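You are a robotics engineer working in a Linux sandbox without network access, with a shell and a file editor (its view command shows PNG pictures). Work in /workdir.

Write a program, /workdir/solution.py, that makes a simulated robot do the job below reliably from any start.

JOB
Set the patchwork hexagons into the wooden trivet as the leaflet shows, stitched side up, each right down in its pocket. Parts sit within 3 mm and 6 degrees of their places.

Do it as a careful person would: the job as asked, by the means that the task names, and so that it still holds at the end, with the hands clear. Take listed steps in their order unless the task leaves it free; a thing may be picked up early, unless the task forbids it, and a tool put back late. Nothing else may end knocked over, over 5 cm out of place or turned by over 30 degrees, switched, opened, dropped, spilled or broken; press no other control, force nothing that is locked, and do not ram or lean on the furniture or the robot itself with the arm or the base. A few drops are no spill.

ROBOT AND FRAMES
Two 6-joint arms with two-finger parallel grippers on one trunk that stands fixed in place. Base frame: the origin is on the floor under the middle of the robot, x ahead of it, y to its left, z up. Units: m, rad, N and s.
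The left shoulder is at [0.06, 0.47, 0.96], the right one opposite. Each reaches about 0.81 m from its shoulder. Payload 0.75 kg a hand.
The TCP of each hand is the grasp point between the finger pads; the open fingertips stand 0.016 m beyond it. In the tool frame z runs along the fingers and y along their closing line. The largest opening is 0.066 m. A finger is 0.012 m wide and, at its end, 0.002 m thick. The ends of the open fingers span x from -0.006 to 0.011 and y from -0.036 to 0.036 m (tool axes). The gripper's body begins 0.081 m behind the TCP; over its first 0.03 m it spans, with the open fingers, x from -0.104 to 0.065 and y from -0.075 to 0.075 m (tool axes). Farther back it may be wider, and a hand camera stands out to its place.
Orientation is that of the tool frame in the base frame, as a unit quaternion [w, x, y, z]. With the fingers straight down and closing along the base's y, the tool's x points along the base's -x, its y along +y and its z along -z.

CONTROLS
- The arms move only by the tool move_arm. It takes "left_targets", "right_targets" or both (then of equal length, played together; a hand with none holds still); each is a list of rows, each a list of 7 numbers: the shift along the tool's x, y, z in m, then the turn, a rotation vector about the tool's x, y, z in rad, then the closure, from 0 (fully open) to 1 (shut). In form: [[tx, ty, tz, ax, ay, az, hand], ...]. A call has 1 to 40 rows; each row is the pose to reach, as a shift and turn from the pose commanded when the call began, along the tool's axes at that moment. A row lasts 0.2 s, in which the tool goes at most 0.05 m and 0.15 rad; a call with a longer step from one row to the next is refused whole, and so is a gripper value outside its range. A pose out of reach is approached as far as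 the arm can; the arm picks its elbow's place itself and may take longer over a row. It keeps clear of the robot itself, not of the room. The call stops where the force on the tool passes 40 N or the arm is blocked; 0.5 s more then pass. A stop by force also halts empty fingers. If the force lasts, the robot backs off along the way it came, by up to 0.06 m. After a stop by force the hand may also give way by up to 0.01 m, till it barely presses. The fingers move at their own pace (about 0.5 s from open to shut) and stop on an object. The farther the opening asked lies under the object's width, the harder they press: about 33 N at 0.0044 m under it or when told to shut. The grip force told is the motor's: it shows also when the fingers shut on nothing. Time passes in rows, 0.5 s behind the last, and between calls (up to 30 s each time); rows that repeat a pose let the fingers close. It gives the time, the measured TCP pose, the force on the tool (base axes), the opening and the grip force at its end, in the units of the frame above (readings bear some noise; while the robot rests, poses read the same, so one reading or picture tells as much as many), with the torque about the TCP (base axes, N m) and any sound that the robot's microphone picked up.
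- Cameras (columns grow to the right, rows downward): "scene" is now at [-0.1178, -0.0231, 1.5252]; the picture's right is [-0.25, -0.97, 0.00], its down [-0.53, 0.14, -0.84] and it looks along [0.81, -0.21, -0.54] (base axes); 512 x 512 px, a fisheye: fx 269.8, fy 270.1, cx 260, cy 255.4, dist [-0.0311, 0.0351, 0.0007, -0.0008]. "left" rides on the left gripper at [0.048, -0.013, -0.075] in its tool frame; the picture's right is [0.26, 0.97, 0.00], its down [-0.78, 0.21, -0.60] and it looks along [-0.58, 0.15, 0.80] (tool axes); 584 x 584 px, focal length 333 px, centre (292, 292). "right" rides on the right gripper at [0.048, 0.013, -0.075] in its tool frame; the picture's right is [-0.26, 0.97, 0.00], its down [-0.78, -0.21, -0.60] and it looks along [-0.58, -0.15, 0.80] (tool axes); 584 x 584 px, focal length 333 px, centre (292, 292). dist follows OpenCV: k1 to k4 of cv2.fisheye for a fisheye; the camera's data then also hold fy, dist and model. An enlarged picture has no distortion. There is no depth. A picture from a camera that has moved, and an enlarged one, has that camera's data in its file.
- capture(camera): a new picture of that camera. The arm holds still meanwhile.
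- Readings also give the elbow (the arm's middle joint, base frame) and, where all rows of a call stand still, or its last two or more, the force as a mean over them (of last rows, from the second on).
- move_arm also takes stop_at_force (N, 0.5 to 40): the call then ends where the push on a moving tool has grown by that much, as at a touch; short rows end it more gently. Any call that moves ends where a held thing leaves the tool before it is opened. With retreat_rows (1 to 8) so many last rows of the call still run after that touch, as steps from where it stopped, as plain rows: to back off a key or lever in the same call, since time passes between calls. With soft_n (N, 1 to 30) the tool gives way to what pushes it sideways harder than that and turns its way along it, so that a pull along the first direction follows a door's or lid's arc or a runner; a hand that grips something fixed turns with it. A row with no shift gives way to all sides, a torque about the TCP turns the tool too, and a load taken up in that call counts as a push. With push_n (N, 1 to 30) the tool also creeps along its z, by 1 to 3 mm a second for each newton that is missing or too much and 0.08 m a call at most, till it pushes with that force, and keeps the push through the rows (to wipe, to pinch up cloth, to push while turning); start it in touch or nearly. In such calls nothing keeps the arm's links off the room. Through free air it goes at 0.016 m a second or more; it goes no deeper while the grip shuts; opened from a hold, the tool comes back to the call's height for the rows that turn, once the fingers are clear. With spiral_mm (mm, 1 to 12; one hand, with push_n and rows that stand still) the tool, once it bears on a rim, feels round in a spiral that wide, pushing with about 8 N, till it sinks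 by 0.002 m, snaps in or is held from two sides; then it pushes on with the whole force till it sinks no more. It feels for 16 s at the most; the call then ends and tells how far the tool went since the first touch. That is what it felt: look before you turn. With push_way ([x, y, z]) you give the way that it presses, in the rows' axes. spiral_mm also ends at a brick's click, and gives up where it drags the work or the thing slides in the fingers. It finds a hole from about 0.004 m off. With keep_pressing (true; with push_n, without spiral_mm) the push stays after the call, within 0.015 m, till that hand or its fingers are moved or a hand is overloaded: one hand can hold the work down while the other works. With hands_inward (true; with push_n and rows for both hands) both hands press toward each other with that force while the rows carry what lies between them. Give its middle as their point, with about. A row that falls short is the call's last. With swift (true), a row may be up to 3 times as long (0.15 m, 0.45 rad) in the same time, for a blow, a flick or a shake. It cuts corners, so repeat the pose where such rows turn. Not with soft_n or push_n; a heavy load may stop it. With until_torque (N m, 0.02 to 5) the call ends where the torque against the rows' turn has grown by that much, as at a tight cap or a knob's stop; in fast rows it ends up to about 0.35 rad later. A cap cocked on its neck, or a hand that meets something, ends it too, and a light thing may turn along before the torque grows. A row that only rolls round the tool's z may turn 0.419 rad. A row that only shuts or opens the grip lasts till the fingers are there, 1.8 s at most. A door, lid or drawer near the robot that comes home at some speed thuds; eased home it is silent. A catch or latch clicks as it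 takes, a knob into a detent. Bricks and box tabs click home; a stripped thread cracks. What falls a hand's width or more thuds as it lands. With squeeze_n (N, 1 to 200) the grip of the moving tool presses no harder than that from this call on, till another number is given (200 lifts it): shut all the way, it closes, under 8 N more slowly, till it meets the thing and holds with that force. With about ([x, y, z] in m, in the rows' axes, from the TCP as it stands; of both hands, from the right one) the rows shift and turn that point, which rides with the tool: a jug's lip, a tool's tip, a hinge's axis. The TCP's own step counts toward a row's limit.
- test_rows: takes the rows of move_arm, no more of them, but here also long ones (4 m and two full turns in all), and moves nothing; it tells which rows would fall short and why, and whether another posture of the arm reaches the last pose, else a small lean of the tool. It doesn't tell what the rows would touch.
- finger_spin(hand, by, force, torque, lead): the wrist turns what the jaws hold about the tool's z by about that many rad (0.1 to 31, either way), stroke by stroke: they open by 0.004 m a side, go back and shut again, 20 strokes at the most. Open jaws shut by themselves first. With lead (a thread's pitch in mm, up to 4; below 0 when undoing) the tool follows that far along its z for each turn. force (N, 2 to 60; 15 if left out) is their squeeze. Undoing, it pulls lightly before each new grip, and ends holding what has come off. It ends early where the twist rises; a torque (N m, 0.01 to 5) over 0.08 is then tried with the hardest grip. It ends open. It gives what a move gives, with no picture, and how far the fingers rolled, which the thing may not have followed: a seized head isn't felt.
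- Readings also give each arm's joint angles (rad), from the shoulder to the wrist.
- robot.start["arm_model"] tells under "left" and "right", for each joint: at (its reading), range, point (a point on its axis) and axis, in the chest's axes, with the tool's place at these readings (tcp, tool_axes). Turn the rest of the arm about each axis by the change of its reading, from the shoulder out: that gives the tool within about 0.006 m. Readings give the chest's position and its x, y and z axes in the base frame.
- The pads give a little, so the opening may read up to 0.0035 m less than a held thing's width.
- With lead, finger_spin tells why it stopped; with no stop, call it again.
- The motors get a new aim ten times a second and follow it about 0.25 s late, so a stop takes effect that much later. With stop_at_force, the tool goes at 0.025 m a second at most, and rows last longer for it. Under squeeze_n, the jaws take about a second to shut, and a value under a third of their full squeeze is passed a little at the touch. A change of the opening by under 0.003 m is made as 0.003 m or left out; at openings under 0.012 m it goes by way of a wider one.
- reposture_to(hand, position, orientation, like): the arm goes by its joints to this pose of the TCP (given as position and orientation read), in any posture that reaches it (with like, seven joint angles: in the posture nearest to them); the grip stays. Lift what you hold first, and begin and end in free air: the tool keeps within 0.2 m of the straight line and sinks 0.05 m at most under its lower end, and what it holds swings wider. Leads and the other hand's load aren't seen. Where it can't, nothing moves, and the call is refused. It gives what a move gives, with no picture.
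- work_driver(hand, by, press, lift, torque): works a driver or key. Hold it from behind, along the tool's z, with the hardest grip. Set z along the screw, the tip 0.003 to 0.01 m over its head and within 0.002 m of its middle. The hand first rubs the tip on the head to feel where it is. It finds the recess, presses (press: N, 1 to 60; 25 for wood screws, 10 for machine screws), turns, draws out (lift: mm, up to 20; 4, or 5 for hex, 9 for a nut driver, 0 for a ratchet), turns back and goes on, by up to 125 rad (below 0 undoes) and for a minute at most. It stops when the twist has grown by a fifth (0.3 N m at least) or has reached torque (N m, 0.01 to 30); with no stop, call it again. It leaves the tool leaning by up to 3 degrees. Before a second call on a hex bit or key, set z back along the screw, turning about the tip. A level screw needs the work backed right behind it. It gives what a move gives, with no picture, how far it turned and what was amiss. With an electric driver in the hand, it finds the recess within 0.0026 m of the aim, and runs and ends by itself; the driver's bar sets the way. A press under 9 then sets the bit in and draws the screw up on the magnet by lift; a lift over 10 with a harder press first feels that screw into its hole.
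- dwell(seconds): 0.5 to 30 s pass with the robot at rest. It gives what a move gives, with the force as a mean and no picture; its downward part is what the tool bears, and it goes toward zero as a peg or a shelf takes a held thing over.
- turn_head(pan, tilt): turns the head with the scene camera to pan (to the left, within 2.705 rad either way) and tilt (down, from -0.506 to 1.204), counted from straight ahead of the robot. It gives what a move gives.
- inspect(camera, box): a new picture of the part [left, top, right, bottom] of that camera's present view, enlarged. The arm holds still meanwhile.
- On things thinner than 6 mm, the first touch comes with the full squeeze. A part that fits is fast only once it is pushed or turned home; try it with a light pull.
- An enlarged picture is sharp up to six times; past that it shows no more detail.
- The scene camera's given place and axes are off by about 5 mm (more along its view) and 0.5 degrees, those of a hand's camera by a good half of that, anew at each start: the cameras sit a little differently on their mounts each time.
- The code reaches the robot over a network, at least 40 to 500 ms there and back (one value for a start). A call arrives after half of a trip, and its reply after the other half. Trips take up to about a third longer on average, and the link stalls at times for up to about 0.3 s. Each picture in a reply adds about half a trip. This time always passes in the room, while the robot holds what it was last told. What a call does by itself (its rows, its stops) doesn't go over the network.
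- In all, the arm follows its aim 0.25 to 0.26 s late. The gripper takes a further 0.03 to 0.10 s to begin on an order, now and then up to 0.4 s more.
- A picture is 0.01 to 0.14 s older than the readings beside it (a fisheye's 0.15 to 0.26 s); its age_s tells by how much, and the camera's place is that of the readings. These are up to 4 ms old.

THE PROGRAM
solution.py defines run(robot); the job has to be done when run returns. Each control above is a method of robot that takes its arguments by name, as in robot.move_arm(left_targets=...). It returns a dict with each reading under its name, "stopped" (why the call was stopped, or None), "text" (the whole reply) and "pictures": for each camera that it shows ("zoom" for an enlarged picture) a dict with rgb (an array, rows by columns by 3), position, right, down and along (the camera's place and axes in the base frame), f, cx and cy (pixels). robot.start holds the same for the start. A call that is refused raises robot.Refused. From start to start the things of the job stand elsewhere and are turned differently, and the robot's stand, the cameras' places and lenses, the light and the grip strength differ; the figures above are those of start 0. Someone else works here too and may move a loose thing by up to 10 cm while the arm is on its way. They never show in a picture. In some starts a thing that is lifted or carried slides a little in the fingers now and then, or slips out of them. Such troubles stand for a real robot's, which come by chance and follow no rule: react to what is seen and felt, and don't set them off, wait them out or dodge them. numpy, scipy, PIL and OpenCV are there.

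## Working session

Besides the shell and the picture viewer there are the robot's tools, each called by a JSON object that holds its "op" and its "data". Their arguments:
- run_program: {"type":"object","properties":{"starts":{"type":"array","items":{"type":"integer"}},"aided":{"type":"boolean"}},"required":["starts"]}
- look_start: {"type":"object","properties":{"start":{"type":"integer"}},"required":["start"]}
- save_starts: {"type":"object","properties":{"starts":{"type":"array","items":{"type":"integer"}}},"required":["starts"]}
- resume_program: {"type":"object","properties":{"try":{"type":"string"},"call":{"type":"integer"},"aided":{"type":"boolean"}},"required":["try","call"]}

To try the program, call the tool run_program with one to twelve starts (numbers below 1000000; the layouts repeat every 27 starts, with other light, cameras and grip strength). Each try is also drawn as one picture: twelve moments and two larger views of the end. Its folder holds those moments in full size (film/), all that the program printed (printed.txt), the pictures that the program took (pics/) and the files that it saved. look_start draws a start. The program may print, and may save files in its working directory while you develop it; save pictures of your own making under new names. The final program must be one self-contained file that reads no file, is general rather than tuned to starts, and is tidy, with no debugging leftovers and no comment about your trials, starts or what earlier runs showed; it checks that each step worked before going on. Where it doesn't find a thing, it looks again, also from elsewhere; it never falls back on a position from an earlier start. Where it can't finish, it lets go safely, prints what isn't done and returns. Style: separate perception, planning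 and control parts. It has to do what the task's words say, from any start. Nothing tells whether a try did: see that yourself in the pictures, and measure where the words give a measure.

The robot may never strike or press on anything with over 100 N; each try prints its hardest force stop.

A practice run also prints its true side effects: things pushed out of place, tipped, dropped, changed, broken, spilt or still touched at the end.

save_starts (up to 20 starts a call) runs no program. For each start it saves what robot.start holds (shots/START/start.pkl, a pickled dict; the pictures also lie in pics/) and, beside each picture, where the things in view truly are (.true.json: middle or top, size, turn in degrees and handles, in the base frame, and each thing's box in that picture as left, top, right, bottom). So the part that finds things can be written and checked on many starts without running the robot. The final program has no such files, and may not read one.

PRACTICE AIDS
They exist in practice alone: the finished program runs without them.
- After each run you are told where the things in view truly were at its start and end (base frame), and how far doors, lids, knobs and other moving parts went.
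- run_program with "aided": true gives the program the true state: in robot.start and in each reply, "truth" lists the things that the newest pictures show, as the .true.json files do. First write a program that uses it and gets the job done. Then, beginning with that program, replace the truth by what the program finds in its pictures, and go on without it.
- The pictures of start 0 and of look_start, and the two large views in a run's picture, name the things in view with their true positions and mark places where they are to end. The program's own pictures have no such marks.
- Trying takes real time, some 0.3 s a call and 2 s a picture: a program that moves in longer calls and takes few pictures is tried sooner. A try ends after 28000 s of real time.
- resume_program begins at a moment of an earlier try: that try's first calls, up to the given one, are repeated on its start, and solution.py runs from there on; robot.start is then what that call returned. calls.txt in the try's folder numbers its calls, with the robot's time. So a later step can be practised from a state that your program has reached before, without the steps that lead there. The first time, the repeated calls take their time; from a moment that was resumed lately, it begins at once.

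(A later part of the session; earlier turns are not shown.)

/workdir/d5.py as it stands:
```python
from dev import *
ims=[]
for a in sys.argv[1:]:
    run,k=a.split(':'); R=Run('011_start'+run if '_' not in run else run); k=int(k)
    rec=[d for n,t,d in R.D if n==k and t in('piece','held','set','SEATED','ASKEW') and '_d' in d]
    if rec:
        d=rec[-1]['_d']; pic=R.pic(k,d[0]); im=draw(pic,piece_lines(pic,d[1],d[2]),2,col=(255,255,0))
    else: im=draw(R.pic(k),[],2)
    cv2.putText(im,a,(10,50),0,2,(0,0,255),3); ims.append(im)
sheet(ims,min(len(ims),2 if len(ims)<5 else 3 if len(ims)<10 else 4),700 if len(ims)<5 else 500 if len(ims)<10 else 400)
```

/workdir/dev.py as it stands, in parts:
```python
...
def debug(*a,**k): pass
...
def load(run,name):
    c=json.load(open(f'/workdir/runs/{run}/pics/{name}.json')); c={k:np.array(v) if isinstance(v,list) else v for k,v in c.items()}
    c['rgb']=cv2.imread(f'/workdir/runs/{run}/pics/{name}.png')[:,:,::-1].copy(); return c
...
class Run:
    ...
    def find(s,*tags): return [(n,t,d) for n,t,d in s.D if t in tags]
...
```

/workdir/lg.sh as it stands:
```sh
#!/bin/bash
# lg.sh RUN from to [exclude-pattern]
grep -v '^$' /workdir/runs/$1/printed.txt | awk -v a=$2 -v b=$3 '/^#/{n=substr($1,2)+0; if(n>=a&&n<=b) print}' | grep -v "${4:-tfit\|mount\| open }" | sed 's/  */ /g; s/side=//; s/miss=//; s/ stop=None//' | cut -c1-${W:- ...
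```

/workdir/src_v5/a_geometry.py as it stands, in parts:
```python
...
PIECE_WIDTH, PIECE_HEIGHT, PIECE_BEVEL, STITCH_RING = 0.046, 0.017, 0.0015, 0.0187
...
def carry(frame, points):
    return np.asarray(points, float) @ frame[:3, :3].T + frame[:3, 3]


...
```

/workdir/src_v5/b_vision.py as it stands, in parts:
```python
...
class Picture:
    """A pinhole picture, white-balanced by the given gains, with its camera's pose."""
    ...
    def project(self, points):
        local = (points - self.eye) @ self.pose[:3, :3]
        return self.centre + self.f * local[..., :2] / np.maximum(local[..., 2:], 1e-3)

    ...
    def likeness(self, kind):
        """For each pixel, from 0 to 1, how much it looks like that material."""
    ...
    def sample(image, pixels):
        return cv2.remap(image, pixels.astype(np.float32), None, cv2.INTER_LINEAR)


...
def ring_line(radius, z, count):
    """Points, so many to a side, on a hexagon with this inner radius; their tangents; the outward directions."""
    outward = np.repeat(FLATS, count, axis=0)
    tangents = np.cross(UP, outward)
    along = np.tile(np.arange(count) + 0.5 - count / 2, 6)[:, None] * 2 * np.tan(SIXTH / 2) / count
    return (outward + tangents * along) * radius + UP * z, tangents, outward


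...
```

{"op": "run_program", "data": {"starts": [54,61,75,79,80,72,57,76,58,62,64,66]}}

```text
start 54: the program ran to its end; ended at 577 s after 358 calls; force stops 0; side effects: none; picture: runs/026_start54/film.png
truly, at the start (base frame, m): trivet base middle [0.57, 0.05, 0.756], turned -90.0 degrees; yellow hexagon middle [0.604, 0.237, 0.756], turned 118.0 degrees; yellow hexagon middle [0.687, 0.237, 0.756], turned 105.0 degrees; red hexagon middle [0.562, -0.222, 0.756], turned 123.0 degrees; red hexagon middle [0.687, -0.137, 0.756], turned 124.0 degrees; pink hexagon middle [0.704, -0.282, 0.754], turned 30.0 degrees; pink hexagon middle [0.52, 0.237, 0.756], turned 103.0 degrees; blue hexagon middle [0.67, 0.319, 0.756], turned 113.0 degrees; blue hexagon middle [0.437, -0.137, 0.756], turned 145.0 degrees; blue hexagon middle [0.429, 0.251, 0.756], turned 179.0 degrees; blue hexagon middle [0.52, -0.137, 0.756], turned 100.0 degrees; green hexagon middle [0.562, 0.322, 0.756], turned 138.0 degrees; green hexagon middle [0.479, -0.222, 0.756], turned 98.0 degrees; green hexagon middle [0.48, 0.373, 0.756], turned -24.0 degrees; green hexagon middle [0.604, -0.137, 0.756], turned 98.0 degrees; trivet parts board middle [0.562, 0.05, 0.744], turned -90.0 degrees
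truly, at the end (base frame, m): trivet base middle [0.57, 0.052, 0.756], turned -91.0 degrees; yellow hexagon middle [0.532, 0.052, 0.766], turned 89.0 degrees; yellow hexagon middle [0.582, 0.051, 0.766], turned 90.0 degrees; red hexagon middle [0.557, 0.009, 0.766], turned -151.0 degrees; red hexagon middle [0.558, 0.095, 0.766], turned 150.0 degrees; pink hexagon middle [0.632, 0.051, 0.766], turned 30.0 degrees; pink hexagon middle [0.483, 0.052, 0.766], turned 90.0 degrees; blue hexagon middle [0.508, 0.095, 0.766], turned 89.0 degrees; blue hexagon middle [0.607, 0.008, 0.766], turned -150.0 degrees; blue hexagon middle [0.608, 0.094, 0.766], turned 149.0 degrees; blue hexagon middle [0.507, 0.009, 0.766], turned 149.0 degrees; green hexagon middle [0.533, 0.139, 0.766], turned 150.0 degrees; green hexagon middle [0.582, -0.036, 0.766], turned 149.0 degrees; green hexagon middle [0.583, 0.138, 0.766], turned -91.0 degrees; green hexagon middle [0.531, -0.035, 0.766], turned 149.0 degrees

start 61: the program ran to its end; ended at 501 s after 327 calls; force stops 0; side effects: none; picture: runs/026_start61/film.png
truly, at the start (base frame, m): trivet base middle [0.52, 0.05, 0.756], turned -90.0 degrees; yellow hexagon middle [0.554, 0.237, 0.756], turned 118.0 degrees; yellow hexagon middle [0.637, 0.237, 0.756], turned 105.0 degrees; red hexagon middle [0.512, -0.222, 0.756], turned 123.0 degrees; red hexagon middle [0.637, -0.137, 0.756], turned 124.0 degrees; pink hexagon middle [0.595, -0.222, 0.756], turned 91.0 degrees; pink hexagon middle [0.47, 0.237, 0.756], turned 103.0 degrees; blue hexagon middle [0.603, 0.334, 0.756], turned 54.0 degrees; blue hexagon middle [0.337, -0.098, 0.755], turned -80.0 degrees; blue hexagon middle [0.371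, 0.224, 0.756], turned 139.0 degrees; blue hexagon middle [0.47, -0.137, 0.756], turned 100.0 degrees; green hexagon middle [0.508, 0.377, 0.755], turned -77.0 degrees; green hexagon middle [0.408, -0.239, 0.756], turned 154.0 degrees; green hexagon middle [0.429, 0.322, 0.756], turned 127.0 degrees; green hexagon middle [0.554, -0.137, 0.756], turned 98.0 degrees; trivet parts board middle [0.512, 0.05, 0.744], turned -90.0 degrees
truly, at the end (base frame, m): trivet base middle [0.528, 0.051, 0.756], turned -89.0 degrees; yellow hexagon middle [0.54, 0.051, 0.766], turned 91.0 degrees; yellow hexagon middle [0.49, 0.05, 0.766], turned 91.0 degrees; red hexagon middle [0.515, 0.008, 0.766], turned 151.0 degrees; red hexagon middle [0.514, 0.094, 0.766], turned 151.0 degrees; pink hexagon middle [0.44, 0.05, 0.766], turned 151.0 degrees; pink hexagon middle [0.59, 0.052, 0.766], turned 30.0 degrees; blue hexagon middle [0.565, 0.008, 0.766], turned -29.0 degrees; blue hexagon middle [0.564, 0.095, 0.766], turned -89.0 degrees; blue hexagon middle [0.464, 0.094, 0.766], turned 151.0 degrees; blue hexagon middle [0.465, 0.007, 0.766], turned 91.0 degrees; green hexagon middle [0.539, 0.137, 0.766], turned -149.0 degrees; green hexagon middle [0.49, -0.036, 0.766], turned 151.0 degrees; green hexagon middle [0.488, 0.137, 0.766], turned 91.0 degrees; green hexagon middle [0.541, -0.035, 0.766], turned 91.0 degrees; red napkin middle [0.645, 0.474, 0.762], its own corners [[0.556, 0.559, 0.759], [0.555, 0.394, 0.744], [0.724, 0.394, 0.771], [0.72, 0.559, 0.779]], 42% lying open

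start 75: the program ran to its end; ended at 470 s after 314 calls; force stops 0; side effects: none; picture: runs/026_start75/film.png
truly, at the start (base frame, m): trivet base middle [0.52, 0.0, 0.756], turned -90.0 degrees; yellow hexagon middle [0.554, 0.187, 0.756], turned 118.0 degrees; yellow hexagon middle [0.665, 0.179, 0.756], turned -6.0 degrees; red hexagon middle [0.512, -0.272, 0.756], turned 123.0 degrees; red hexagon middle [0.648, -0.173, 0.756], turned 10.0 degrees; pink hexagon middle [0.602, -0.29, 0.756], turned -162.0 degrees; pink hexagon middle [0.47, 0.187, 0.756], turned 103.0 degrees; blue hexagon middle [0.595, 0.272, 0.756], turned 107.0 degrees; blue hexagon middle [0.387, -0.187, 0.756], turned 145.0 degrees; blue hexagon middle [0.387, 0.187, 0.756], turned 136.0 degrees; blue hexagon middle [0.47, -0.187, 0.756], turned 100.0 degrees; green hexagon middle [0.52, 0.293, 0.756], turned -167.0 degrees; green hexagon middle [0.435, -0.325, 0.755], turned -105.0 degrees; green hexagon middle [0.419, 0.313, 0.756], turned 110.0 degrees; green hexagon middle [0.554, -0.187, 0.756], turned 98.0 degrees; trivet parts board middle [0.512, 0.0, 0.744], turned -90.0 degrees
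truly, at the end (base frame, m): trivet base middle [0.524, -0.004, 0.756], turned -89.0 degrees; yellow hexagon middle [0.485, -0.005, 0.766], turned 91.0 degrees; yellow hexagon middle [0.535, -0.005, 0.766], turned -30.0 degrees; red hexagon middle [0.51, 0.039, 0.766], turned 150.0 degrees; red hexagon middle [0.511, -0.047, 0.766], turned 31.0 degrees; pink hexagon middle [0.435, -0.005, 0.766], turned -149.0 degrees; pink hexagon middle [0.585, -0.004, 0.766], turned 30.0 degrees; blue hexagon middle [0.461, -0.048, 0.766], turned 91.0 degrees; blue hexagon middle [0.561, -0.047, 0.766], turned 150.0 degrees; blue hexagon middle [0.56, 0.04, 0.766], turned 90.0 degrees; blue hexagon middle [0.46, 0.039, 0.766], turned 150.0 degrees; green hexagon middle [0.535, 0.082, 0.766], turned 151.0 degrees; green hexagon middle [0.486, -0.092, 0.766], turned -90.0 degrees; green hexagon middle [0.484, 0.082, 0.766], turned 91.0 degrees; green hexagon middle [0.536, -0.091, 0.766], turned 91.0 degrees

start 79: the program ran to its end; ended at 546 s after 341 calls; force stops 0; side effects: none; picture: runs/026_start79/film.png
truly, at the start (base frame, m): trivet base middle [0.52, 0.1, 0.756], turned -90.0 degrees; yellow hexagon middle [0.554, 0.287, 0.756], turned 118.0 degrees; yellow hexagon middle [0.668, 0.277, 0.756], turned -113.0 degrees; red hexagon middle [0.512, -0.172, 0.756], turned 123.0 degrees; red hexagon middle [0.637, -0.087, 0.756], turned 124.0 degrees; pink hexagon middle [0.524, -0.315, 0.749], turned 104.0 degrees; pink hexagon middle [0.47, 0.287, 0.756], turned 103.0 degrees; blue hexagon middle [0.595, 0.372, 0.756], turned 107.0 degrees; blue hexagon middle [0.387, -0.087, 0.756], turned 145.0 degrees; blue hexagon middle [0.387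, 0.287, 0.756], turned 136.0 degrees; blue hexagon middle [0.47, -0.087, 0.756], turned 100.0 degrees; green hexagon middle [0.512, 0.372, 0.756], turned 138.0 degrees; green hexagon middle [0.415, -0.214, 0.756], turned -165.0 degrees; green hexagon middle [0.429, 0.372, 0.756], turned 127.0 degrees; green hexagon middle [0.554, -0.087, 0.756], turned 98.0 degrees; trivet parts board middle [0.512, 0.1, 0.744], turned -90.0 degrees
truly, at the end (base frame, m): trivet base middle [0.525, 0.097, 0.756], turned -91.0 degrees; yellow hexagon middle [0.536, 0.097, 0.766], turned 89.0 degrees; yellow hexagon middle [0.487, 0.097, 0.766], turned -91.0 degrees; red hexagon middle [0.512, 0.14, 0.766], turned 149.0 degrees; red hexagon middle [0.511, 0.054, 0.766], turned 149.0 degrees; pink hexagon middle [0.437, 0.098, 0.766], turned 149.0 degrees; pink hexagon middle [0.587, 0.096, 0.766], turned 29.0 degrees; blue hexagon middle [0.562, 0.14, 0.766], turned 89.0 degrees; blue hexagon middle [0.461, 0.054, 0.766], turned 149.0 degrees; blue hexagon middle [0.462, 0.141, 0.766], turned 149.0 degrees; blue hexagon middle [0.561, 0.054, 0.766], turned 89.0 degrees; green hexagon middle [0.538, 0.183, 0.766], turned 89.0 degrees; green hexagon middle [0.536, 0.01, 0.766], turned -90.0 degrees; green hexagon middle [0.487, 0.184, 0.766], turned 89.0 degrees; green hexagon middle [0.486, 0.011, 0.766], turned 89.0 degrees; red napkin middle [0.645, 0.524, 0.762], its own corners [[0.556, 0.609, 0.759], [0.555, 0.444, 0.744], [0.724, 0.443, 0.771], [0.72, 0.609, 0.779]], 42% lying open

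start 80: the program ran to its end; ended at 568 s after 342 calls; force stops 0; side effects: none; picture: runs/026_start80/film.png
truly, at the start (base frame, m): trivet base middle [0.522, 0.036, 0.756], turned -89.0 degrees; yellow hexagon middle [0.539, 0.221, 0.756], turned -3.0 degrees; yellow hexagon middle [0.635, 0.225, 0.756], turned 106.0 degrees; red hexagon middle [0.519, -0.236, 0.756], turned 124.0 degrees; red hexagon middle [0.642, -0.149, 0.756], turned 125.0 degrees; pink hexagon middle [0.606, -0.286, 0.756], turned -158.0 degrees; pink hexagon middle [0.468, 0.222, 0.756], turned 104.0 degrees; blue hexagon middle [0.592, 0.309, 0.756], turned 108.0 degrees; blue hexagon middle [0.386, -0.177, 0.756], turned 51.0 degrees; blue hexagon middle [0.385, 0.22, 0.756], turned 137.0 degrees; blue hexagon middle [0.491, -0.132, 0.756], turned 83.0 degrees; green hexagon middle [0.509, 0.308, 0.756], turned 139.0 degrees; green hexagon middle [0.418, -0.266, 0.756], turned 172.0 degrees; green hexagon middle [0.426, 0.306, 0.756], turned 128.0 degrees; green hexagon middle [0.559, -0.151, 0.756], turned 99.0 degrees; trivet parts board middle [0.514, 0.036, 0.744], turned -89.0 degrees
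truly, at the end (base frame, m): trivet base middle [0.528, 0.035, 0.756], turned -90.0 degrees; yellow hexagon middle [0.54, 0.036, 0.766], turned -30.0 degrees; yellow hexagon middle [0.49, 0.035, 0.766], turned 31.0 degrees; red hexagon middle [0.515, 0.078, 0.766], turned -149.0 degrees; red hexagon middle [0.515, -0.008, 0.766], turned 150.0 degrees; pink hexagon middle [0.44, 0.035, 0.766], turned -90.0 degrees; pink hexagon middle [0.59, 0.036, 0.766], turned 31.0 degrees; blue hexagon middle [0.464, 0.078, 0.766], turned 91.0 degrees; blue hexagon middle [0.565, -0.008, 0.766], turned 91.0 degrees; blue hexagon middle [0.564, 0.079, 0.766], turned 150.0 degrees; blue hexagon middle [0.465, -0.008, 0.766], turned 90.0 degrees; green hexagon middle [0.539, 0.122, 0.766], turned 150.0 degrees; green hexagon middle [0.49, -0.052, 0.766], turned 151.0 degrees; green hexagon middle [0.489, 0.122, 0.766], turned 150.0 degrees; green hexagon middle [0.541, -0.051, 0.766], turned 90.0 degrees; red napkin middle [0.645, 0.474, 0.762], its own corners [[0.556, 0.559, 0.759], [0.555, 0.394, 0.744], [0.724, 0.393, 0.771], [0.72, 0.559, 0.779]], 42% lying open

start 72: the program ran to its end; ended at 592 s after 326 calls; force stops 0; side effects: none; picture: runs/026_start72/film.png
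truly, at the start (base frame, m): trivet base middle [0.47, 0.1, 0.756], turned -90.0 degrees; yellow hexagon middle [0.504, 0.287, 0.756], turned 118.0 degrees; yellow hexagon middle [0.62, 0.315, 0.756], turned -99.0 degrees; red hexagon middle [0.462, -0.172, 0.756], turned 123.0 degrees; red hexagon middle [0.587, -0.087, 0.756], turned 124.0 degrees; pink hexagon middle [0.536, -0.196, 0.756], turned 89.0 degrees; pink hexagon middle [0.42, 0.287, 0.756], turned 103.0 degrees; blue hexagon middle [0.551, 0.389, 0.756], turned 107.0 degrees; blue hexagon middle [0.308, -0.093, 0.756], turned -147.0 degrees; blue hexagon middle [0.3, 0.283, 0.756], turned -39.0 degrees; blue hexagon middle [0.424, -0.072, 0.756], turned -117.0 degrees; green hexagon middle [0.457, 0.412, 0.756], turned -14.0 degrees; green hexagon middle [0.365, -0.2, 0.756], turned 101.0 degrees; green hexagon middle [0.328, 0.381, 0.756], turned 133.0 degrees; green hexagon middle [0.504, -0.087, 0.756], turned 98.0 degrees; trivet parts board middle [0.462, 0.1, 0.744], turned -90.0 degrees
truly, at the end (base frame, m): trivet base middle [0.474, 0.097, 0.756], turned -92.0 degrees; yellow hexagon middle [0.435, 0.099, 0.766], turned 88.0 degrees; yellow hexagon middle [0.486, 0.097, 0.766], turned -91.0 degrees; red hexagon middle [0.462, 0.141, 0.766], turned -151.0 degrees; red hexagon middle [0.459, 0.055, 0.766], turned 149.0 degrees; pink hexagon middle [0.385, 0.1, 0.766], turned 148.0 degrees; pink hexagon middle [0.536, 0.096, 0.766], turned 88.0 degrees; blue hexagon middle [0.512, 0.14, 0.766], turned 88.0 degrees; blue hexagon middle [0.51, 0.053, 0.766], turned -152.0 degrees; blue hexagon middle [0.412, 0.143, 0.766], turned -32.0 degrees; blue hexagon middle [0.41, 0.056, 0.766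], turned -32.0 degrees; green hexagon middle [0.488, 0.184, 0.766], turned -32.0 degrees; green hexagon middle [0.433, 0.012, 0.766], turned 88.0 degrees; green hexagon middle [0.438, 0.185, 0.766], turned 148.0 degrees; green hexagon middle [0.484, 0.011, 0.766], turned 88.0 degrees; red napkin middle [0.595, 0.524, 0.762], its own corners [[0.506, 0.609, 0.759], [0.505, 0.444, 0.744], [0.674, 0.443, 0.771], [0.67, 0.609, 0.779]], 42% lying open

start 57: the program crashed; ended at 460 s after 272 calls; force stops 0; side effects: none; picture: runs/026_start57/film.png
truly, at the start (base frame, m): trivet base middle [0.47, 0.15, 0.756], turned -90.0 degrees; yellow hexagon middle [0.504, 0.337, 0.756], turned 118.0 degrees; yellow hexagon middle [0.587, 0.337, 0.756], turned 105.0 degrees; red hexagon middle [0.462, -0.122, 0.756], turned 123.0 degrees; red hexagon middle [0.611, -0.038, 0.756], turned 58.0 degrees; pink hexagon middle [0.559, -0.159, 0.756], turned 11.0 degrees; pink hexagon middle [0.42, 0.337, 0.756], turned 103.0 degrees; blue hexagon middle [0.545, 0.414, 0.756], turned 164.0 degrees; blue hexagon middle [0.284, -0.036, 0.755], turned 71.0 degrees; blue hexagon middle [0.337, 0.337, 0.756], turned 136.0 degrees; blue hexagon middle [0.42, -0.037, 0.756], turned 100.0 degrees; green hexagon middle [0.462, 0.422, 0.756], turned 138.0 degrees; green hexagon middle [0.434, -0.252, 0.749], turned -144.0 degrees; green hexagon middle [0.368, 0.441, 0.756], turned -178.0 degrees; green hexagon middle [0.504, -0.037, 0.756], turned 98.0 degrees; trivet parts board middle [0.462, 0.15, 0.744], turned -90.0 degrees
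truly, at the end (base frame, m): trivet base middle [0.472, 0.151, 0.756], turned -90.0 degrees; yellow hexagon middle [0.484, 0.151, 0.766], turned 90.0 degrees; yellow hexagon middle [0.434, 0.152, 0.766], turned 90.0 degrees; red hexagon middle [0.459, 0.108, 0.766], turned 150.0 degrees; red hexagon middle [0.459, 0.194, 0.766], turned 30.0 degrees; pink hexagon middle [0.384, 0.152, 0.766], turned 30.0 degrees; pink hexagon middle [0.535, 0.151, 0.766], turned 90.0 degrees; blue hexagon middle [0.509, 0.195, 0.766], turned 150.0 degrees; blue hexagon middle [0.409, 0.108, 0.766], turned 29.0 degrees; blue hexagon middle [0.409, 0.195, 0.766], turned 149.0 degrees; blue hexagon middle [0.509, 0.108, 0.766], turned 150.0 degrees; green hexagon middle [0.462, 0.422, 0.756], turned 138.0 degrees; green hexagon middle [0.434, -0.252, 0.749], turned -144.0 degrees; green hexagon middle [0.368, 0.441, 0.756], turned -178.0 degrees; green hexagon middle [0.504, -0.037, 0.756], turned 98.0 degrees; red napkin middle [0.595, 0.574, 0.762], its own corners [[0.506, 0.659, 0.759], [0.505, 0.494, 0.744], [0.674, 0.494, 0.771], [0.67, 0.659, 0.779]], 42% lying open
0, 1.836, -0.478, 0.756, -1.375] left_elbow: [0.1941, 0.3259, 1.1937] right_position: [0.2817, -0.59, 1.0021] right_orientation: [0.001, 0.25, 0.968 stopped=stopped in row 6 (left hand): the held thing left the tool; the commanded pose is now the measured one
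#106 move side=l n=4 err=[  0.8  -0.3   2.9 |  0.1  -0.2   0.2] o=0.0
#106 move side=l n=3 err=[  2.7  -3.1   8.9 | -1.1  -0.9   0.1] o=0.066
#106 swing side=l stop=None t=459.6
{'reposture_to': (27, 222), 'turn_head': (1, 5), 'capture': (83, 220), 'inspect': (24, 90), 'move_arm': (135, 1154), 'dwell': (1, 6)}
real 1743 cpu 44 pictures 107
Traceback (most recent call last):
  File "solution.py", line 1524, in run
    _run(Spy(robot))
    ~~~~^^^^^^^^^^^^
  File "solution.py", line 1500, in run
    Job(robot).run()
    ~~~~~~~~~~~~~~^^
  File "solution.py", line 1158, in run
    move = self.plan()
  File "solution.py", line 1220, in plan
    if self.survey(picture):
       ~~~~~~~~~~~^^^^^^^^^
  File "solution.py", line 1210, in survey
    self.world = World(picture, fit.pose, self.filled, self.misses)
                 ~~~~~^^^^^^^^^^^^^^^^^^^^^^^^^^^^^^^^^^^^^^^^^^^^^
  File "solution.py", line 650, in __init__
    found = self.candidates(picture, colour) + self.suspects(picture, colour) if wanted else []
            ~~~~~~~~~~~~~~~^^^^^^^^^^^^^^^^^
  File "solution.py", line 684, in candidates
    found.append(Piece(colour, fit.pose, score, self.is_well_on_board(picture, fit.pose)))
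                                                ~~~~~~~~~~~~~~~~~~~~~^^^^^^^^^^^^^^^^^^^
  File "solution.py", line 696, in is_well_on_board
    board, table = (picture.sample(picture.likeness(kind), around).sum() for kind in ("board", "wood"))
    ^^^^^^^^^^^^
  File "solution.py", line 696, in <genexpr>
    board, table = (picture.sample(picture.likeness(kind), around).sum() for kind in ("board", "wood"))
                    ~~~~~~~~~~~~~~^^^^^^^^^^^^^^^^^^^^^^^^^^^^^^^^
  File "solution.py", line 221, in sample
    return cv2.remap(image, pixels.astype(np.float32), None, cv2.INTER_LINEAR)
           ~~~~~~~~~^^^^^^^^^^^^^^^^^^^^^^^^^^^^^^^^^^^^^^^^^^^^^^^^^^^^^^^^^^
cv2.error: OpenCV(4.12.0) /io/opencv/modules/imgproc/src/imgwarp.cpp:1703: error: (-215:Assertion failed) !_map1.empty() in function 'remap'

start 76: the program ran to its end; ended at 507 s after 341 calls; force stops 0; side effects: none; picture: runs/026_start76/film.png
truly, at the start (base frame, m): trivet base middle [0.47, 0.133, 0.756], turned -88.0 degrees; yellow hexagon middle [0.499, 0.321, 0.756], turned 120.0 degrees; yellow hexagon middle [0.582, 0.323, 0.756], turned 106.0 degrees; red hexagon middle [0.47, -0.139, 0.756], turned 124.0 degrees; red hexagon middle [0.592, -0.051, 0.756], turned 126.0 degrees; pink hexagon middle [0.558, -0.183, 0.756], turned -14.0 degrees; pink hexagon middle [0.415, 0.319, 0.756], turned 105.0 degrees; blue hexagon middle [0.538, 0.407, 0.756], turned 108.0 degrees; blue hexagon middle [0.289, -0.072, 0.754], turned -11.0 degrees; blue hexagon middle [0.302, 0.308, 0.756], turned -31.0 degrees; blue hexagon middle [0.425, -0.055, 0.756], turned 101.0 degrees; green hexagon middle [0.455, 0.405, 0.756], turned 139.0 degrees; green hexagon middle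 [0.415, -0.254, 0.749], turned 165.0 degrees; green hexagon middle [0.372, 0.403, 0.756], turned 129.0 degrees; green hexagon middle [0.509, -0.053, 0.756], turned 99.0 degrees; trivet parts board middle [0.462, 0.133, 0.744], turned -88.0 degrees
truly, at the end (base frame, m): trivet base middle [0.476, 0.131, 0.756], turned -89.0 degrees; yellow hexagon middle [0.488, 0.131, 0.766], turned 90.0 degrees; yellow hexagon middle [0.438, 0.13, 0.766], turned 91.0 degrees; red hexagon middle [0.463, 0.174, 0.766], turned 91.0 degrees; red hexagon middle [0.463, 0.088, 0.766], turned 151.0 degrees; pink hexagon middle [0.388, 0.13, 0.766], turned 31.0 degrees; pink hexagon middle [0.538, 0.132, 0.766], turned 91.0 degrees; blue hexagon middle [0.413, 0.087, 0.766], turned 91.0 degrees; blue hexagon middle [0.513, 0.088, 0.766], turned 30.0 degrees; blue hexagon middle [0.412, 0.174, 0.766], turned -29.0 degrees; blue hexagon middle [0.512, 0.175, 0.766], turned 151.0 degrees; green hexagon middle [0.488, 0.217, 0.766], turned 91.0 degrees; green hexagon middle [0.489, 0.044, 0.766], turned -149.0 degrees; green hexagon middle [0.437, 0.217, 0.766], turned 91.0 degrees; green hexagon middle [0.439, 0.044, 0.766], turned 90.0 degrees; red napkin middle [0.595, 0.574, 0.762], its own corners [[0.506, 0.659, 0.759], [0.505, 0.494, 0.744], [0.674, 0.493, 0.771], [0.67, 0.659, 0.779]], 42% lying open

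start 58: the program ran to its end; ended at 659 s after 415 calls; force stops 0; side effects: none; picture: runs/026_start58/film.png
truly, at the start (base frame, m): trivet base middle [0.523, 0.09, 0.756], turned -89.0 degrees; yellow hexagon middle [0.555, 0.277, 0.756], turned 119.0 degrees; yellow hexagon middle [0.638, 0.278, 0.756], turned 105.0 degrees; red hexagon middle [0.518, -0.182, 0.756], turned 123.0 degrees; red hexagon middle [0.648, -0.113, 0.756], turned -91.0 degrees; pink hexagon middle [0.601, -0.181, 0.756], turned 91.0 degrees; pink hexagon middle [0.471, 0.277, 0.756], turned 104.0 degrees; blue hexagon middle [0.62, 0.358, 0.756], turned 2.0 degrees; blue hexagon middle [0.341, -0.008, 0.755], turned -7.0 degrees; blue hexagon middle [0.348, 0.34, 0.756], turned 171.0 degrees; blue hexagon middle [0.453, -0.093, 0.756], turned 48.0 degrees; green hexagon middle [0.489, 0.397, 0.756], turned -104.0 degrees; green hexagon middle [0.377, -0.19, 0.756], turned -171.0 degrees; green hexagon middle [0.381, 0.408, 0.756], turned 173.0 degrees; green hexagon middle [0.559, -0.097, 0.756], turned 98.0 degrees; trivet parts board middle [0.515, 0.09, 0.744], turned -89.0 degrees
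truly, at the end (base frame, m): trivet base middle [0.525, 0.089, 0.756], turned -90.0 degrees; yellow hexagon middle [0.536, 0.09, 0.766], turned 90.0 degrees; yellow hexagon middle [0.487, 0.09, 0.766], turned 90.0 degrees; red hexagon middle [0.512, 0.047, 0.766], turned 150.0 degrees; red hexagon middle [0.511, 0.133, 0.766], turned -89.0 degrees; pink hexagon middle [0.586, 0.09, 0.766], turned 30.0 degrees; pink hexagon middle [0.436, 0.089, 0.766], turned 90.0 degrees; blue hexagon middle [0.562, 0.046, 0.766], turned -30.0 degrees; blue hexagon middle [0.462, 0.046, 0.766], turned -30.0 degrees; blue hexagon middle [0.461, 0.133, 0.766], turned 150.0 degrees; blue hexagon middle [0.561, 0.133, 0.766], turned 30.0 degrees; green hexagon middle [0.537, 0.176, 0.766], turned -150.0 degrees; green hexagon middle [0.537, 0.002, 0.766], turned -150.0 degrees; green hexagon middle [0.486, 0.176, 0.766], turned 150.0 degrees; green hexagon middle [0.486, 0.003, 0.766], turned 90.0 degrees; red napkin middle [0.645, 0.524, 0.762], its own corners [[0.556, 0.609, 0.759], [0.555, 0.444, 0.744], [0.724, 0.443, 0.771], [0.72, 0.609, 0.779]], 42% lying open

start 62: the program ran to its end; ended at 604 s after 354 calls; force stops 0; side effects: none; picture: runs/026_start62/film.png
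truly, at the start (base frame, m): trivet base middle [0.567, 0.036, 0.756], turned -91.0 degrees; yellow hexagon middle [0.604, 0.223, 0.756], turned 117.0 degrees; yellow hexagon middle [0.716, 0.244, 0.756], turned -173.0 degrees; red hexagon middle [0.554, -0.236, 0.756], turned 122.0 degrees; red hexagon middle [0.681, -0.153, 0.756], turned 124.0 degrees; pink hexagon middle [0.642, -0.282, 0.756], turned 66.0 degrees; pink hexagon middle [0.52, 0.224, 0.756], turned 102.0 degrees; blue hexagon middle [0.661, 0.322, 0.756], turned 145.0 degrees; blue hexagon middle [0.41, -0.142, 0.756], turned -84.0 degrees; blue hexagon middle [0.43, 0.263, 0.756], turned -12.0 degrees; blue hexagon middle [0.514, -0.15, 0.756], turned 99.0 degrees; green hexagon middle [0.563, 0.308, 0.756], turned 137.0 degrees; green hexagon middle [0.462, -0.271, 0.756], turned -7.0 degrees; green hexagon middle [0.465, 0.356, 0.756], turned -30.0 degrees; green hexagon middle [0.598, -0.151, 0.756], turned 97.0 degrees; trivet parts board middle [0.559, 0.036, 0.744], turned -91.0 degrees
truly, at the end (base frame, m): trivet base middle [0.57, 0.033, 0.756], turned -91.0 degrees; yellow hexagon middle [0.532, 0.034, 0.766], turned 89.0 degrees; yellow hexagon middle [0.582, 0.033, 0.766], turned 150.0 degrees; red hexagon middle [0.556, -0.009, 0.766], turned 149.0 degrees; red hexagon middle [0.558, 0.077, 0.766], turned 89.0 degrees; pink hexagon middle [0.632, 0.032, 0.766], turned 89.0 degrees; pink hexagon middle [0.482, 0.035, 0.766], turned 29.0 degrees; blue hexagon middle [0.508, 0.078, 0.766], turned 149.0 degrees; blue hexagon middle [0.606, -0.011, 0.766], turned -31.0 degrees; blue hexagon middle [0.608, 0.076, 0.766], turned -91.0 degrees; blue hexagon middle [0.506, -0.009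, 0.766], turned 149.0 degrees; green hexagon middle [0.583, 0.12, 0.766], turned 149.0 degrees; green hexagon middle [0.58, -0.054, 0.766], turned 29.0 degrees; green hexagon middle [0.533, 0.121, 0.766], turned -31.0 degrees; green hexagon middle [0.53, -0.053, 0.766], turned 149.0 degrees

start 64: the program ran to its end; ended at 534 s after 335 calls; force stops 0; side effects: none; picture: runs/026_start64/film.png
truly, at the start (base frame, m): trivet base middle [0.52, 0.1, 0.756], turned -90.0 degrees; yellow hexagon middle [0.554, 0.287, 0.756], turned 118.0 degrees; yellow hexagon middle [0.637, 0.287, 0.756], turned 105.0 degrees; red hexagon middle [0.512, -0.172, 0.756], turned 123.0 degrees; red hexagon middle [0.649, -0.076, 0.756], turned 177.0 degrees; pink hexagon middle [0.605, -0.177, 0.756], turned -147.0 degrees; pink hexagon middle [0.47, 0.287, 0.756], turned 103.0 degrees; blue hexagon middle [0.595, 0.372, 0.756], turned 107.0 degrees; blue hexagon middle [0.364, -0.074, 0.756], turned -23.0 degrees; blue hexagon middle [0.387, 0.287, 0.756], turned 136.0 degrees; blue hexagon middle [0.47, -0.087, 0.756], turned 100.0 degrees; green hexagon middle [0.512, 0.372, 0.756], turned 138.0 degrees; green hexagon middle [0.523, -0.286, 0.749], turned -71.0 degrees; green hexagon middle [0.405, 0.387, 0.756], turned -119.0 degrees; green hexagon middle [0.539, -0.078, 0.756], turned -172.0 degrees; trivet parts board middle [0.512, 0.1, 0.744], turned -90.0 degrees
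truly, at the end (base frame, m): trivet base middle [0.522, 0.1, 0.756], turned -91.0 degrees; yellow hexagon middle [0.534, 0.1, 0.766], turned 89.0 degrees; yellow hexagon middle [0.485, 0.101, 0.766], turned 89.0 degrees; red hexagon middle [0.511, 0.143, 0.766], turned 149.0 degrees; red hexagon middle [0.508, 0.057, 0.766], turned -151.0 degrees; pink hexagon middle [0.435, 0.101, 0.766], turned -91.0 degrees; pink hexagon middle [0.584, 0.099, 0.766], turned 29.0 degrees; blue hexagon middle [0.56, 0.143, 0.766], turned 89.0 degrees; blue hexagon middle [0.559, 0.056, 0.766], turned -31.0 degrees; blue hexagon middle [0.46, 0.144, 0.766], turned 149.0 degrees; blue hexagon middle [0.459, 0.058, 0.766], turned 149.0 degrees; green hexagon middle [0.536, 0.186, 0.766], turned 89.0 degrees; green hexagon middle [0.533, 0.013, 0.766], turned -31.0 degrees; green hexagon middle [0.486, 0.187, 0.766], turned -150.0 degrees; green hexagon middle [0.482, 0.014, 0.766], turned -151.0 degrees; red napkin middle [0.645, 0.524, 0.762], its own corners [[0.556, 0.609, 0.759], [0.555, 0.444, 0.744], [0.724, 0.444, 0.771], [0.72, 0.609, 0.779]], 42% lying open

start 66: the program ran to its end; ended at 600 s after 347 calls; force stops 0; side effects: none; picture: runs/026_start66/film.png
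truly, at the start (base frame, m): trivet base middle [0.52, 0.1, 0.756], turned -90.0 degrees; yellow hexagon middle [0.554, 0.287, 0.756], turned 118.0 degrees; yellow hexagon middle [0.65, 0.285, 0.756], turned -129.0 degrees; red hexagon middle [0.512, -0.172, 0.756], turned 123.0 degrees; red hexagon middle [0.665, -0.069, 0.756], turned 168.0 degrees; pink hexagon middle [0.615, -0.219, 0.756], turned 122.0 degrees; pink hexagon middle [0.47, 0.287, 0.756], turned 103.0 degrees; blue hexagon middle [0.595, 0.372, 0.756], turned 107.0 degrees; blue hexagon middle [0.356, -0.089, 0.756], turned -20.0 degrees; blue hexagon middle [0.387, 0.287, 0.756], turned 136.0 degrees; blue hexagon middle [0.47, -0.087, 0.756], turned 100.0 degrees; green hexagon middle [0.512, 0.372, 0.756], turned 138.0 degrees; green hexagon middle [0.417, -0.289, 0.749], turned -9.0 degrees; green hexagon middle [0.429, 0.372, 0.756], turned 127.0 degrees; green hexagon middle [0.554, -0.087, 0.756], turned 98.0 degrees; trivet parts board middle [0.512, 0.1, 0.744], turned -90.0 degrees
truly, at the end (base frame, m): trivet base middle [0.523, 0.101, 0.756], turned -90.0 degrees; yellow hexagon middle [0.535, 0.101, 0.766], turned 90.0 degrees; yellow hexagon middle [0.485, 0.1, 0.766], turned -90.0 degrees; red hexagon middle [0.51, 0.058, 0.766], turned 150.0 degrees; red hexagon middle [0.51, 0.144, 0.766], turned -90.0 degrees; pink hexagon middle [0.435, 0.101, 0.766], turned 150.0 degrees; pink hexagon middle [0.585, 0.101, 0.766], turned 30.0 degrees; blue hexagon middle [0.56, 0.144, 0.766], turned 90.0 degrees; blue hexagon middle [0.56, 0.057, 0.766], turned -30.0 degrees; blue hexagon middle [0.46, 0.144, 0.766], turned 150.0 degrees; blue hexagon middle [0.46, 0.057, 0.766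], turned 90.0 degrees; green hexagon middle [0.535, 0.187, 0.766], turned 90.0 degrees; green hexagon middle [0.535, 0.014, 0.766], turned 31.0 degrees; green hexagon middle [0.485, 0.188, 0.766], turned 91.0 degrees; green hexagon middle [0.485, 0.014, 0.766], turned 150.0 degrees; red napkin middle [0.645, 0.524, 0.762], its own corners [[0.556, 0.609, 0.759], [0.555, 0.444, 0.744], [0.724, 0.444, 0.771], [0.72, 0.609, 0.779]], 42% lying open
```

```bash
cd /workdir && for s in 54 61 75 79 80 72 57 76 58 62 64 66; do echo "== $s $(grep -ac SOUND runs/026_start$s/printed.txt) sounds"; W=110 ./ev.sh 026_start$s | sed 's/text=.*stopped=/ /' | grep -v REGRIP | tr '\n' ';' | cut -c1-900; echo; done; diff <(grep -v 'debug(' src_v5pre/c_scene.py) <(grep -v 'debug(' src/c_scene.py) | grep -c '^[<>]'
```

```text
== 54 0 sounds
#126 REFUSED;Done: all hexagons sit in their pockets.;

== 61 0 sounds
#119 NOPIECE;#119 FAILURE side=right at=[ 0.407 -0.239 0.761];Done: all hexagons sit in their pockets.;

== 75 0 sounds
Done: all hexagons sit in their pockets.;

== 79 0 sounds
Done: all hexagons sit in their pockets.;

== 80 0 sounds
#74 NOPIECE;#74 FAILURE side=right at=[ 0.491 -0.132 0.76 ];Done: all hexagons sit in their pockets.;

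== 72 0 sounds
#64 NOPIECE;#64 FAILURE side=right at=[ 0.424 -0.074 0.764];Done: all hexagons sit in their pockets.;

== 57 0 sounds
#59 NOPIECE;#59 FAILURE side=right at=[ 0.56 -0.158 0.765];#91 REFUSED;#106 STOP text=t: 453.0 left_position: [0.4003, 0.1963, 0.7964] left_orientation: [-0.024, 0.942, 0.291, 0.165;

== 76 0 sounds
Done: all hexagons sit in their pockets.;

== 58 0 sounds
#52 NOPIECE;#52 FAILURE side=right at=[ 0.603 -0.182 0.762];Done: all hexagons sit in their pockets.;

== 62 0 sounds
Done: all hexagons sit in their pockets.;

== 64 0 sounds
#45 REFUSED;Done: all hexagons sit in their pockets.;

== 66 0 sounds
#48 FAILURE side=right at=[ 0.613 -0.222 0.759];Done: all hexagons sit in their pockets.;

38
```

```bash
cd /workdir && export OMP_NUM_THREADS=1 && diff <(cat src_v5pre/*.py | grep -v 'debug(') <(cat src/*.py | grep -v 'debug(') | grep -c '^[<>]'; W=170 ./lg.sh 026_start66 45 49; echo; W=170 ./lg.sh 026_start54 124 127 | head -14; echo; for s in 54 58 62 66; do echo $s $(grep -ac "PLAN" runs/026_start$s/printed.txt) plans $(grep -ac REGRIP runs/026_start$s/printed.txt) regrips $(grep -ac "pocket=None" runs/026_start$s/printed.txt) relays; done; tail -3 runs/026_start57/calls.txt | cut -c1-200
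```

```text
127
#45 piece d=[-16.1 -2.6 -17.6 | 7.4 -7.0 3.0] sc=0.4536 st=0.0116 ol=0.643
#45 swing r t=193.8
#45 PLAN right lean=28.0 pocket=(-1.5, 0) cost=0.0137 at=[ 0.609 -0.219 0.765] col=pink
#45 swing r t=196.2
#46 piece d=[ -4.8 2.4 -22.8 | 10.7 -10.3 0.1] sc=0.5926 st=0.0119 ol=0.8829
#46 move r n=6 err=[ 0.5 -0.7 -0.2 | 0.0 0.0 0.1] o=0.0659
#47 piece d=[ 7.1 -3.4 0.8 |-13.1 16.0 0.3] sc=0.3741 st=0.0203 ol=0.4536
#47 move r n=7 err=[ -0.8 -0.2 -3.2 | 0.1 0.3 0.0] o=0.0659
#48 piece d=[ -2.0 3.5 2.3 | -2.4 4.7 1.2] sc=0.5338 st=0.4084 ol=0.5966
#48 move r n=2 err=[ -0.2 2.0 -0.9 | 0.3 -0.2 0.2] o=0.0659
#48 move r n=2 err=[ 1.3 0.7 6.8 | 0.2 -0.2 -0.3] o=0.0659
#48 straddle off=[-1.7 -0.2 6.8]
#48 FAILURE right at=[ 0.613 -0.222 0.759]
#48 move r n=3 err=[ -0.6 0.2 -1.0 | 0.2 0.1 -0.1] o=0.0659
#48 swing r t=215.7

#124 held slip=[ -0.0 -0.0 -0.0 | 0.2 -0.3 -0.0] sc=0.7509 st=0.9125 ol=0.6702 heel=[ 0.1 -1.1 -6.7]
#124 set [ 2.5 0.8 11.4 | 0.0 -0.5 -0.6] sight=[ -0.8 2.8 5.7 | -1.9 -0.7 -1.2]
#124 move l n=12 err=[ 0.0 -0.4 1.0 | 0.1 0.2 -0.2] o=0.0451
#125 held slip=[ 0.0 0.0 0.0 | -0.4 -0.2 -0.2] sc=0.7349 st=0.8742 ol=0.6653 heel=[ 0.1 -1.1 -6.7]
#125 set [ -0.3 0.2 3.2 | -0.5 -0.3 -0.6] sight=[ -1.2 3.2 5.6 | -2.0 -0.8 -1.0]
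#125 move l n=4 err=[ 1.5 0.0 4.9 | -0.1 -0.7 0.0] o=0.066
#126 SEATED pocket=(0.5, 2) [ -0.3 0.1 -0.0 | 0.0 -0.0 -0.5] sc=0.782 free=[ -0.4 -0.0 -0.6 | 1.6 -1.5 -0.6]
#126 REFUSED

54 18 plans 1 regrips 3 relays
58 21 plans 5 regrips 2 relays
62 16 plans 2 regrips 2 relays
66 19 plans 0 regrips 1 relays
269 457.1 s move_arm
270 459.6 s reposture_to
271 459.9 s inspect
```

```bash
cd /workdir && export OMP_NUM_THREADS=1 && python - <<'E'
from dev import *
for f in sorted(glob.glob('runs/026_*/debug.pkl')):
    D=pickle.load(open(f,'rb'))
    first=[];prev=None
    for n,t,i in D:
        if t=='held' and prev=='shut' and i['_d'][2]=='pink': first.append((n,round(float(i['st']),2),round(float(i['ol']),2)))
        if t in('held','shut'): prev=t
    print(f[5:16],'first',first,'min pink held',min(round(float(i['st']),2) for n,t,i in D if t=='held' and i['_d'][2]=='pink'),'others',min(round(float(i['st']),2) for n,t,i in D if t=='held' and i['_d'][2]!='pink'),
      'check worst %.2f low %.2f'%(max(i['worst'] for n,t,i in D if t=='check'),min(i['low'] for n,t,i in D if t=='check')), 'tfit %.2f'%min(i['sc'] for n,t,i in D if t=='tfit'),'survey %.2f'%min(i['q'] for n,t,i in D if t=='survey'))
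E
python d5.py 026_start66:44 026_start66:45 026_start66:46 026_start66:47 026_start66:48 026_start57:105
```

```text
026_start54 first [(48, 0.84, 0.79), (59, 0.94, 0.79), (65, 0.88, 0.56)] min pink held 0.59 others 0.84 check worst 0.75 low 0.45 tfit 0.57 survey 0.51
026_start57 first [(50, 0.83, 0.62), (51, 0.72, 0.65), (64, 0.73, 0.62)] min pink held 0.59 others 0.94 check worst 0.74 low 0.45 tfit 0.61 survey 0.55
026_start58 first [(57, 0.81, 0.58), (67, 0.66, 0.64), (73, 0.79, 0.59), (74, 0.69, 0.67), (75, 0.74, 0.65)] min pink held 0.47 others 0.8 check worst 0.72 low 0.42 tfit 0.47 survey 0.58
026_start61 first [(44, 0.89, 0.77), (53, 0.89, 0.71)] min pink held 0.79 others 0.82 check worst 0.61 low 0.43 tfit 0.58 survey 0.54
026_start62 first [(50, 0.43, 0.63), (60, 0.7, 0.56), (66, 0.63, 0.62)] min pink held 0.43 others 0.78 check worst 0.69 low 0.38 tfit 0.55 survey 0.52
026_start64 first [(48, 0.91, 0.82), (58, 0.68, 0.63)] min pink held 0.68 others 0.8 check worst 0.71 low 0.43 tfit 0.50 survey 0.52
026_start66 first [(53, 0.32, 0.66), (63, 0.81, 0.69)] min pink held 0.32 others 0.81 check worst 0.83 low 0.43 tfit 0.58 survey 0.53
026_start72 first [(48, 0.86, 0.83), (57, 0.82, 0.62)] min pink held 0.76 others 0.81 check worst 0.76 low 0.43 tfit 0.49 survey 0.51
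026_start75 first [(43, 0.81, 0.82), (52, 0.36, 0.69)] min pink held 0.36 others 0.77 check worst 0.75 low 0.33 tfit 0.54 survey 0.47
026_start76 first [(53, 0.76, 0.67), (62, 0.89, 0.56)] min pink held 0.41 others 0.8 check worst 0.95 low 0.44 tfit 0.51 survey 0.52
026_start79 first [(50, 0.4, 0.64), (59, 0.88, 0.72), (60, 0.83, 0.75)] min pink held 0.4 others 0.87 check worst 0.85 low 0.44 tfit 0.52 survey 0.56
026_start80 first [(46, 0.69, 0.58), (55, 0.5, 0.75)] min pink held 0.47 others 0.8 check worst 0.77 low 0.43 tfit 0.54 survey 0.51
```

View /workdir/my/a.png

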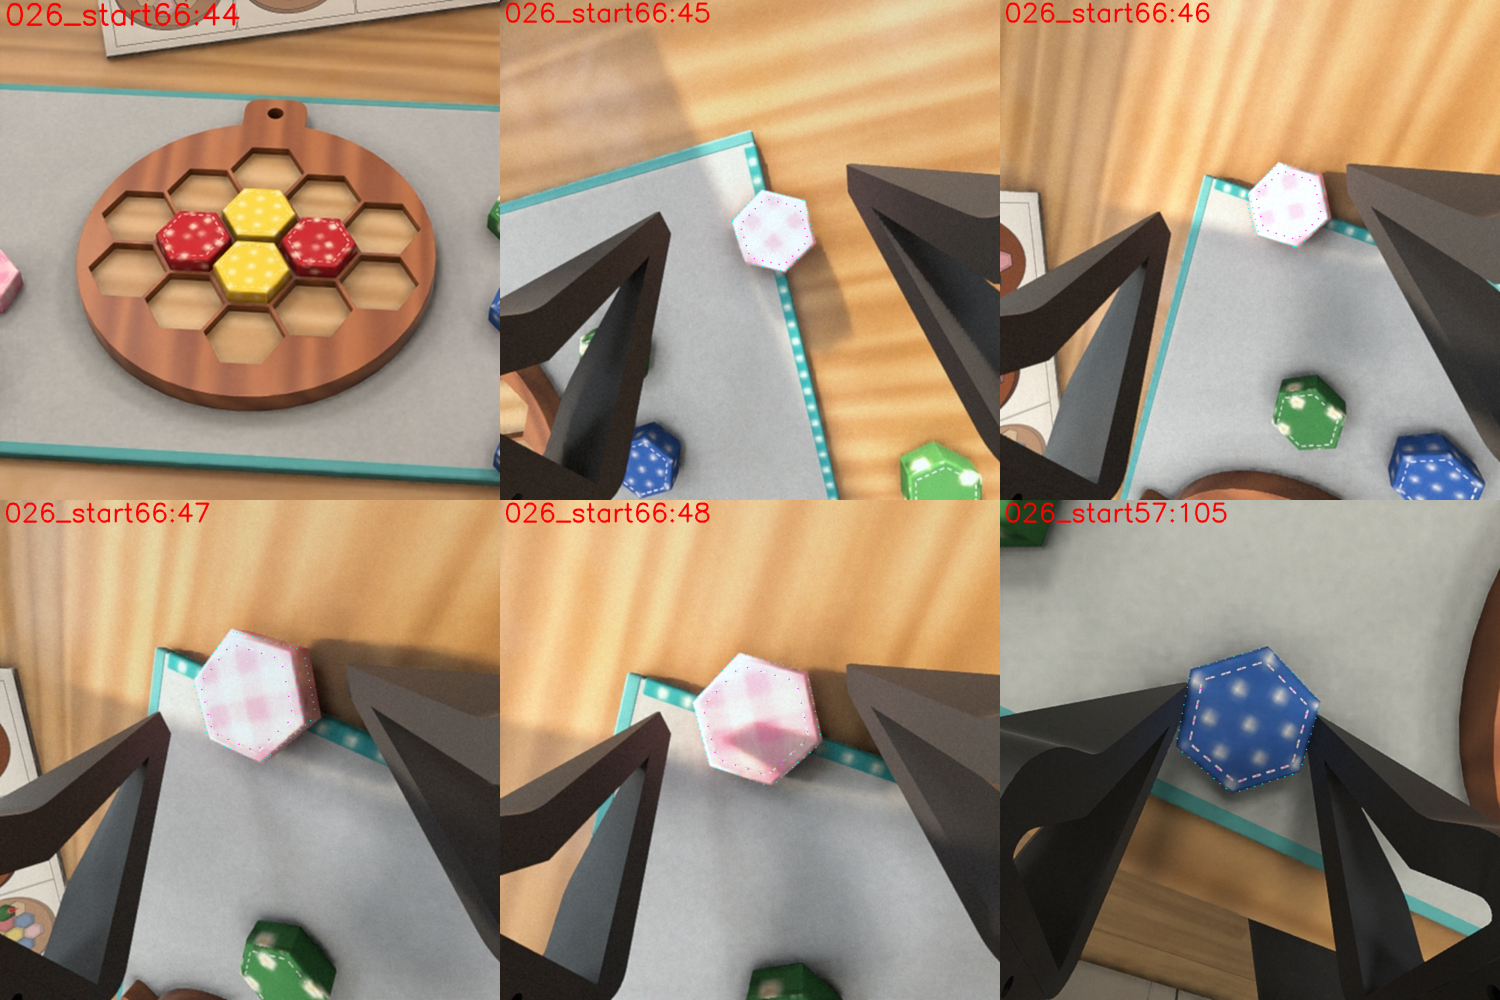

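```bash
cd /workdir && export OMP_NUM_THREADS=1 && python - <<'E'
from dev import *
rows=[]
for f in sorted(glob.glob('runs/02[456]_*/debug.pkl')):
    R=Run(f.split('/')[1])
    for n,t,i in R.find('held','piece'):
        if i['_d'][2]=='pink' and i['st']<0.5:
            pic=Picture(load(R.name,R.files[n-1])); pic.pose=i['_d'][0]
            px=pic.project(carry(i['_d'][1],ring_line(STITCH_RING,0,4)[0]))[None]
            b=pic.sample(pic.rgb,px)[0]
            rows.append((round(float(i['st']),2),t,R.name[2:],n,int(np.median(b.max(-1))),int(np.median(b.min(-1))),round(float(pic.sample(pic.likeness('glare'),px).mean()),2)))
for r in sorted(rows)[:34]: print(*r)
E
```

```text
0.0 held 4_start47 15 239 184 0.0
0.0 held 4_start47 20 241 192 0.0
0.0 piece 4_start47 12 249 208 0.04
0.0 piece 4_start47 13 254 216 0.22
0.0 piece 4_start47 14 243 187 0.0
0.0 piece 4_start47 18 231 193 0.0
0.0 piece 4_start47 19 251 209 0.05
0.01 piece 6_start66 45 247 237 0.59
0.01 piece 6_start66 46 253 250 0.9
0.02 piece 6_start66 47 231 225 0.08
0.02 piece 6_start66 51 242 232 0.36
0.04 piece 6_start66 52 254 253 0.99
0.05 piece 6_start80 44 254 254 0.96
0.06 piece 6_start75 50 254 233 0.42
0.08 piece 4_start47 7 254 232 0.39
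0.1 piece 6_start79 46 235 223 0.09
0.16 piece 6_start80 53 253 241 0.77
0.17 piece 4_start47 6 246 210 0.0
0.17 piece 6_start62 48 254 251 0.86
0.18 piece 6_start62 64 254 252 0.94
0.19 piece 6_start79 48 247 234 0.47
0.19 piece 6_start79 49 253 241 0.6
0.22 piece 4_start47 23 254 221 0.09
0.22 piece 6_start80 45 254 254 0.96
0.23 piece 5_start38 99 238 206 0.0
0.23 piece 5_start38 100 246 192 0.0
0.24 piece 6_start80 54 252 242 0.7
0.31 piece 6_start58 55 246 209 0.01
0.32 held 6_start66 53 250 242 0.76
0.33 piece 4_start47 33 242 218 0.05
0.33 piece 6_start58 71 232 200 0.0
0.34 piece 6_start62 58 253 239 0.65
0.35 piece 6_start79 47 246 225 0.22
0.36 held 6_start75 52 254 207 0.06
```

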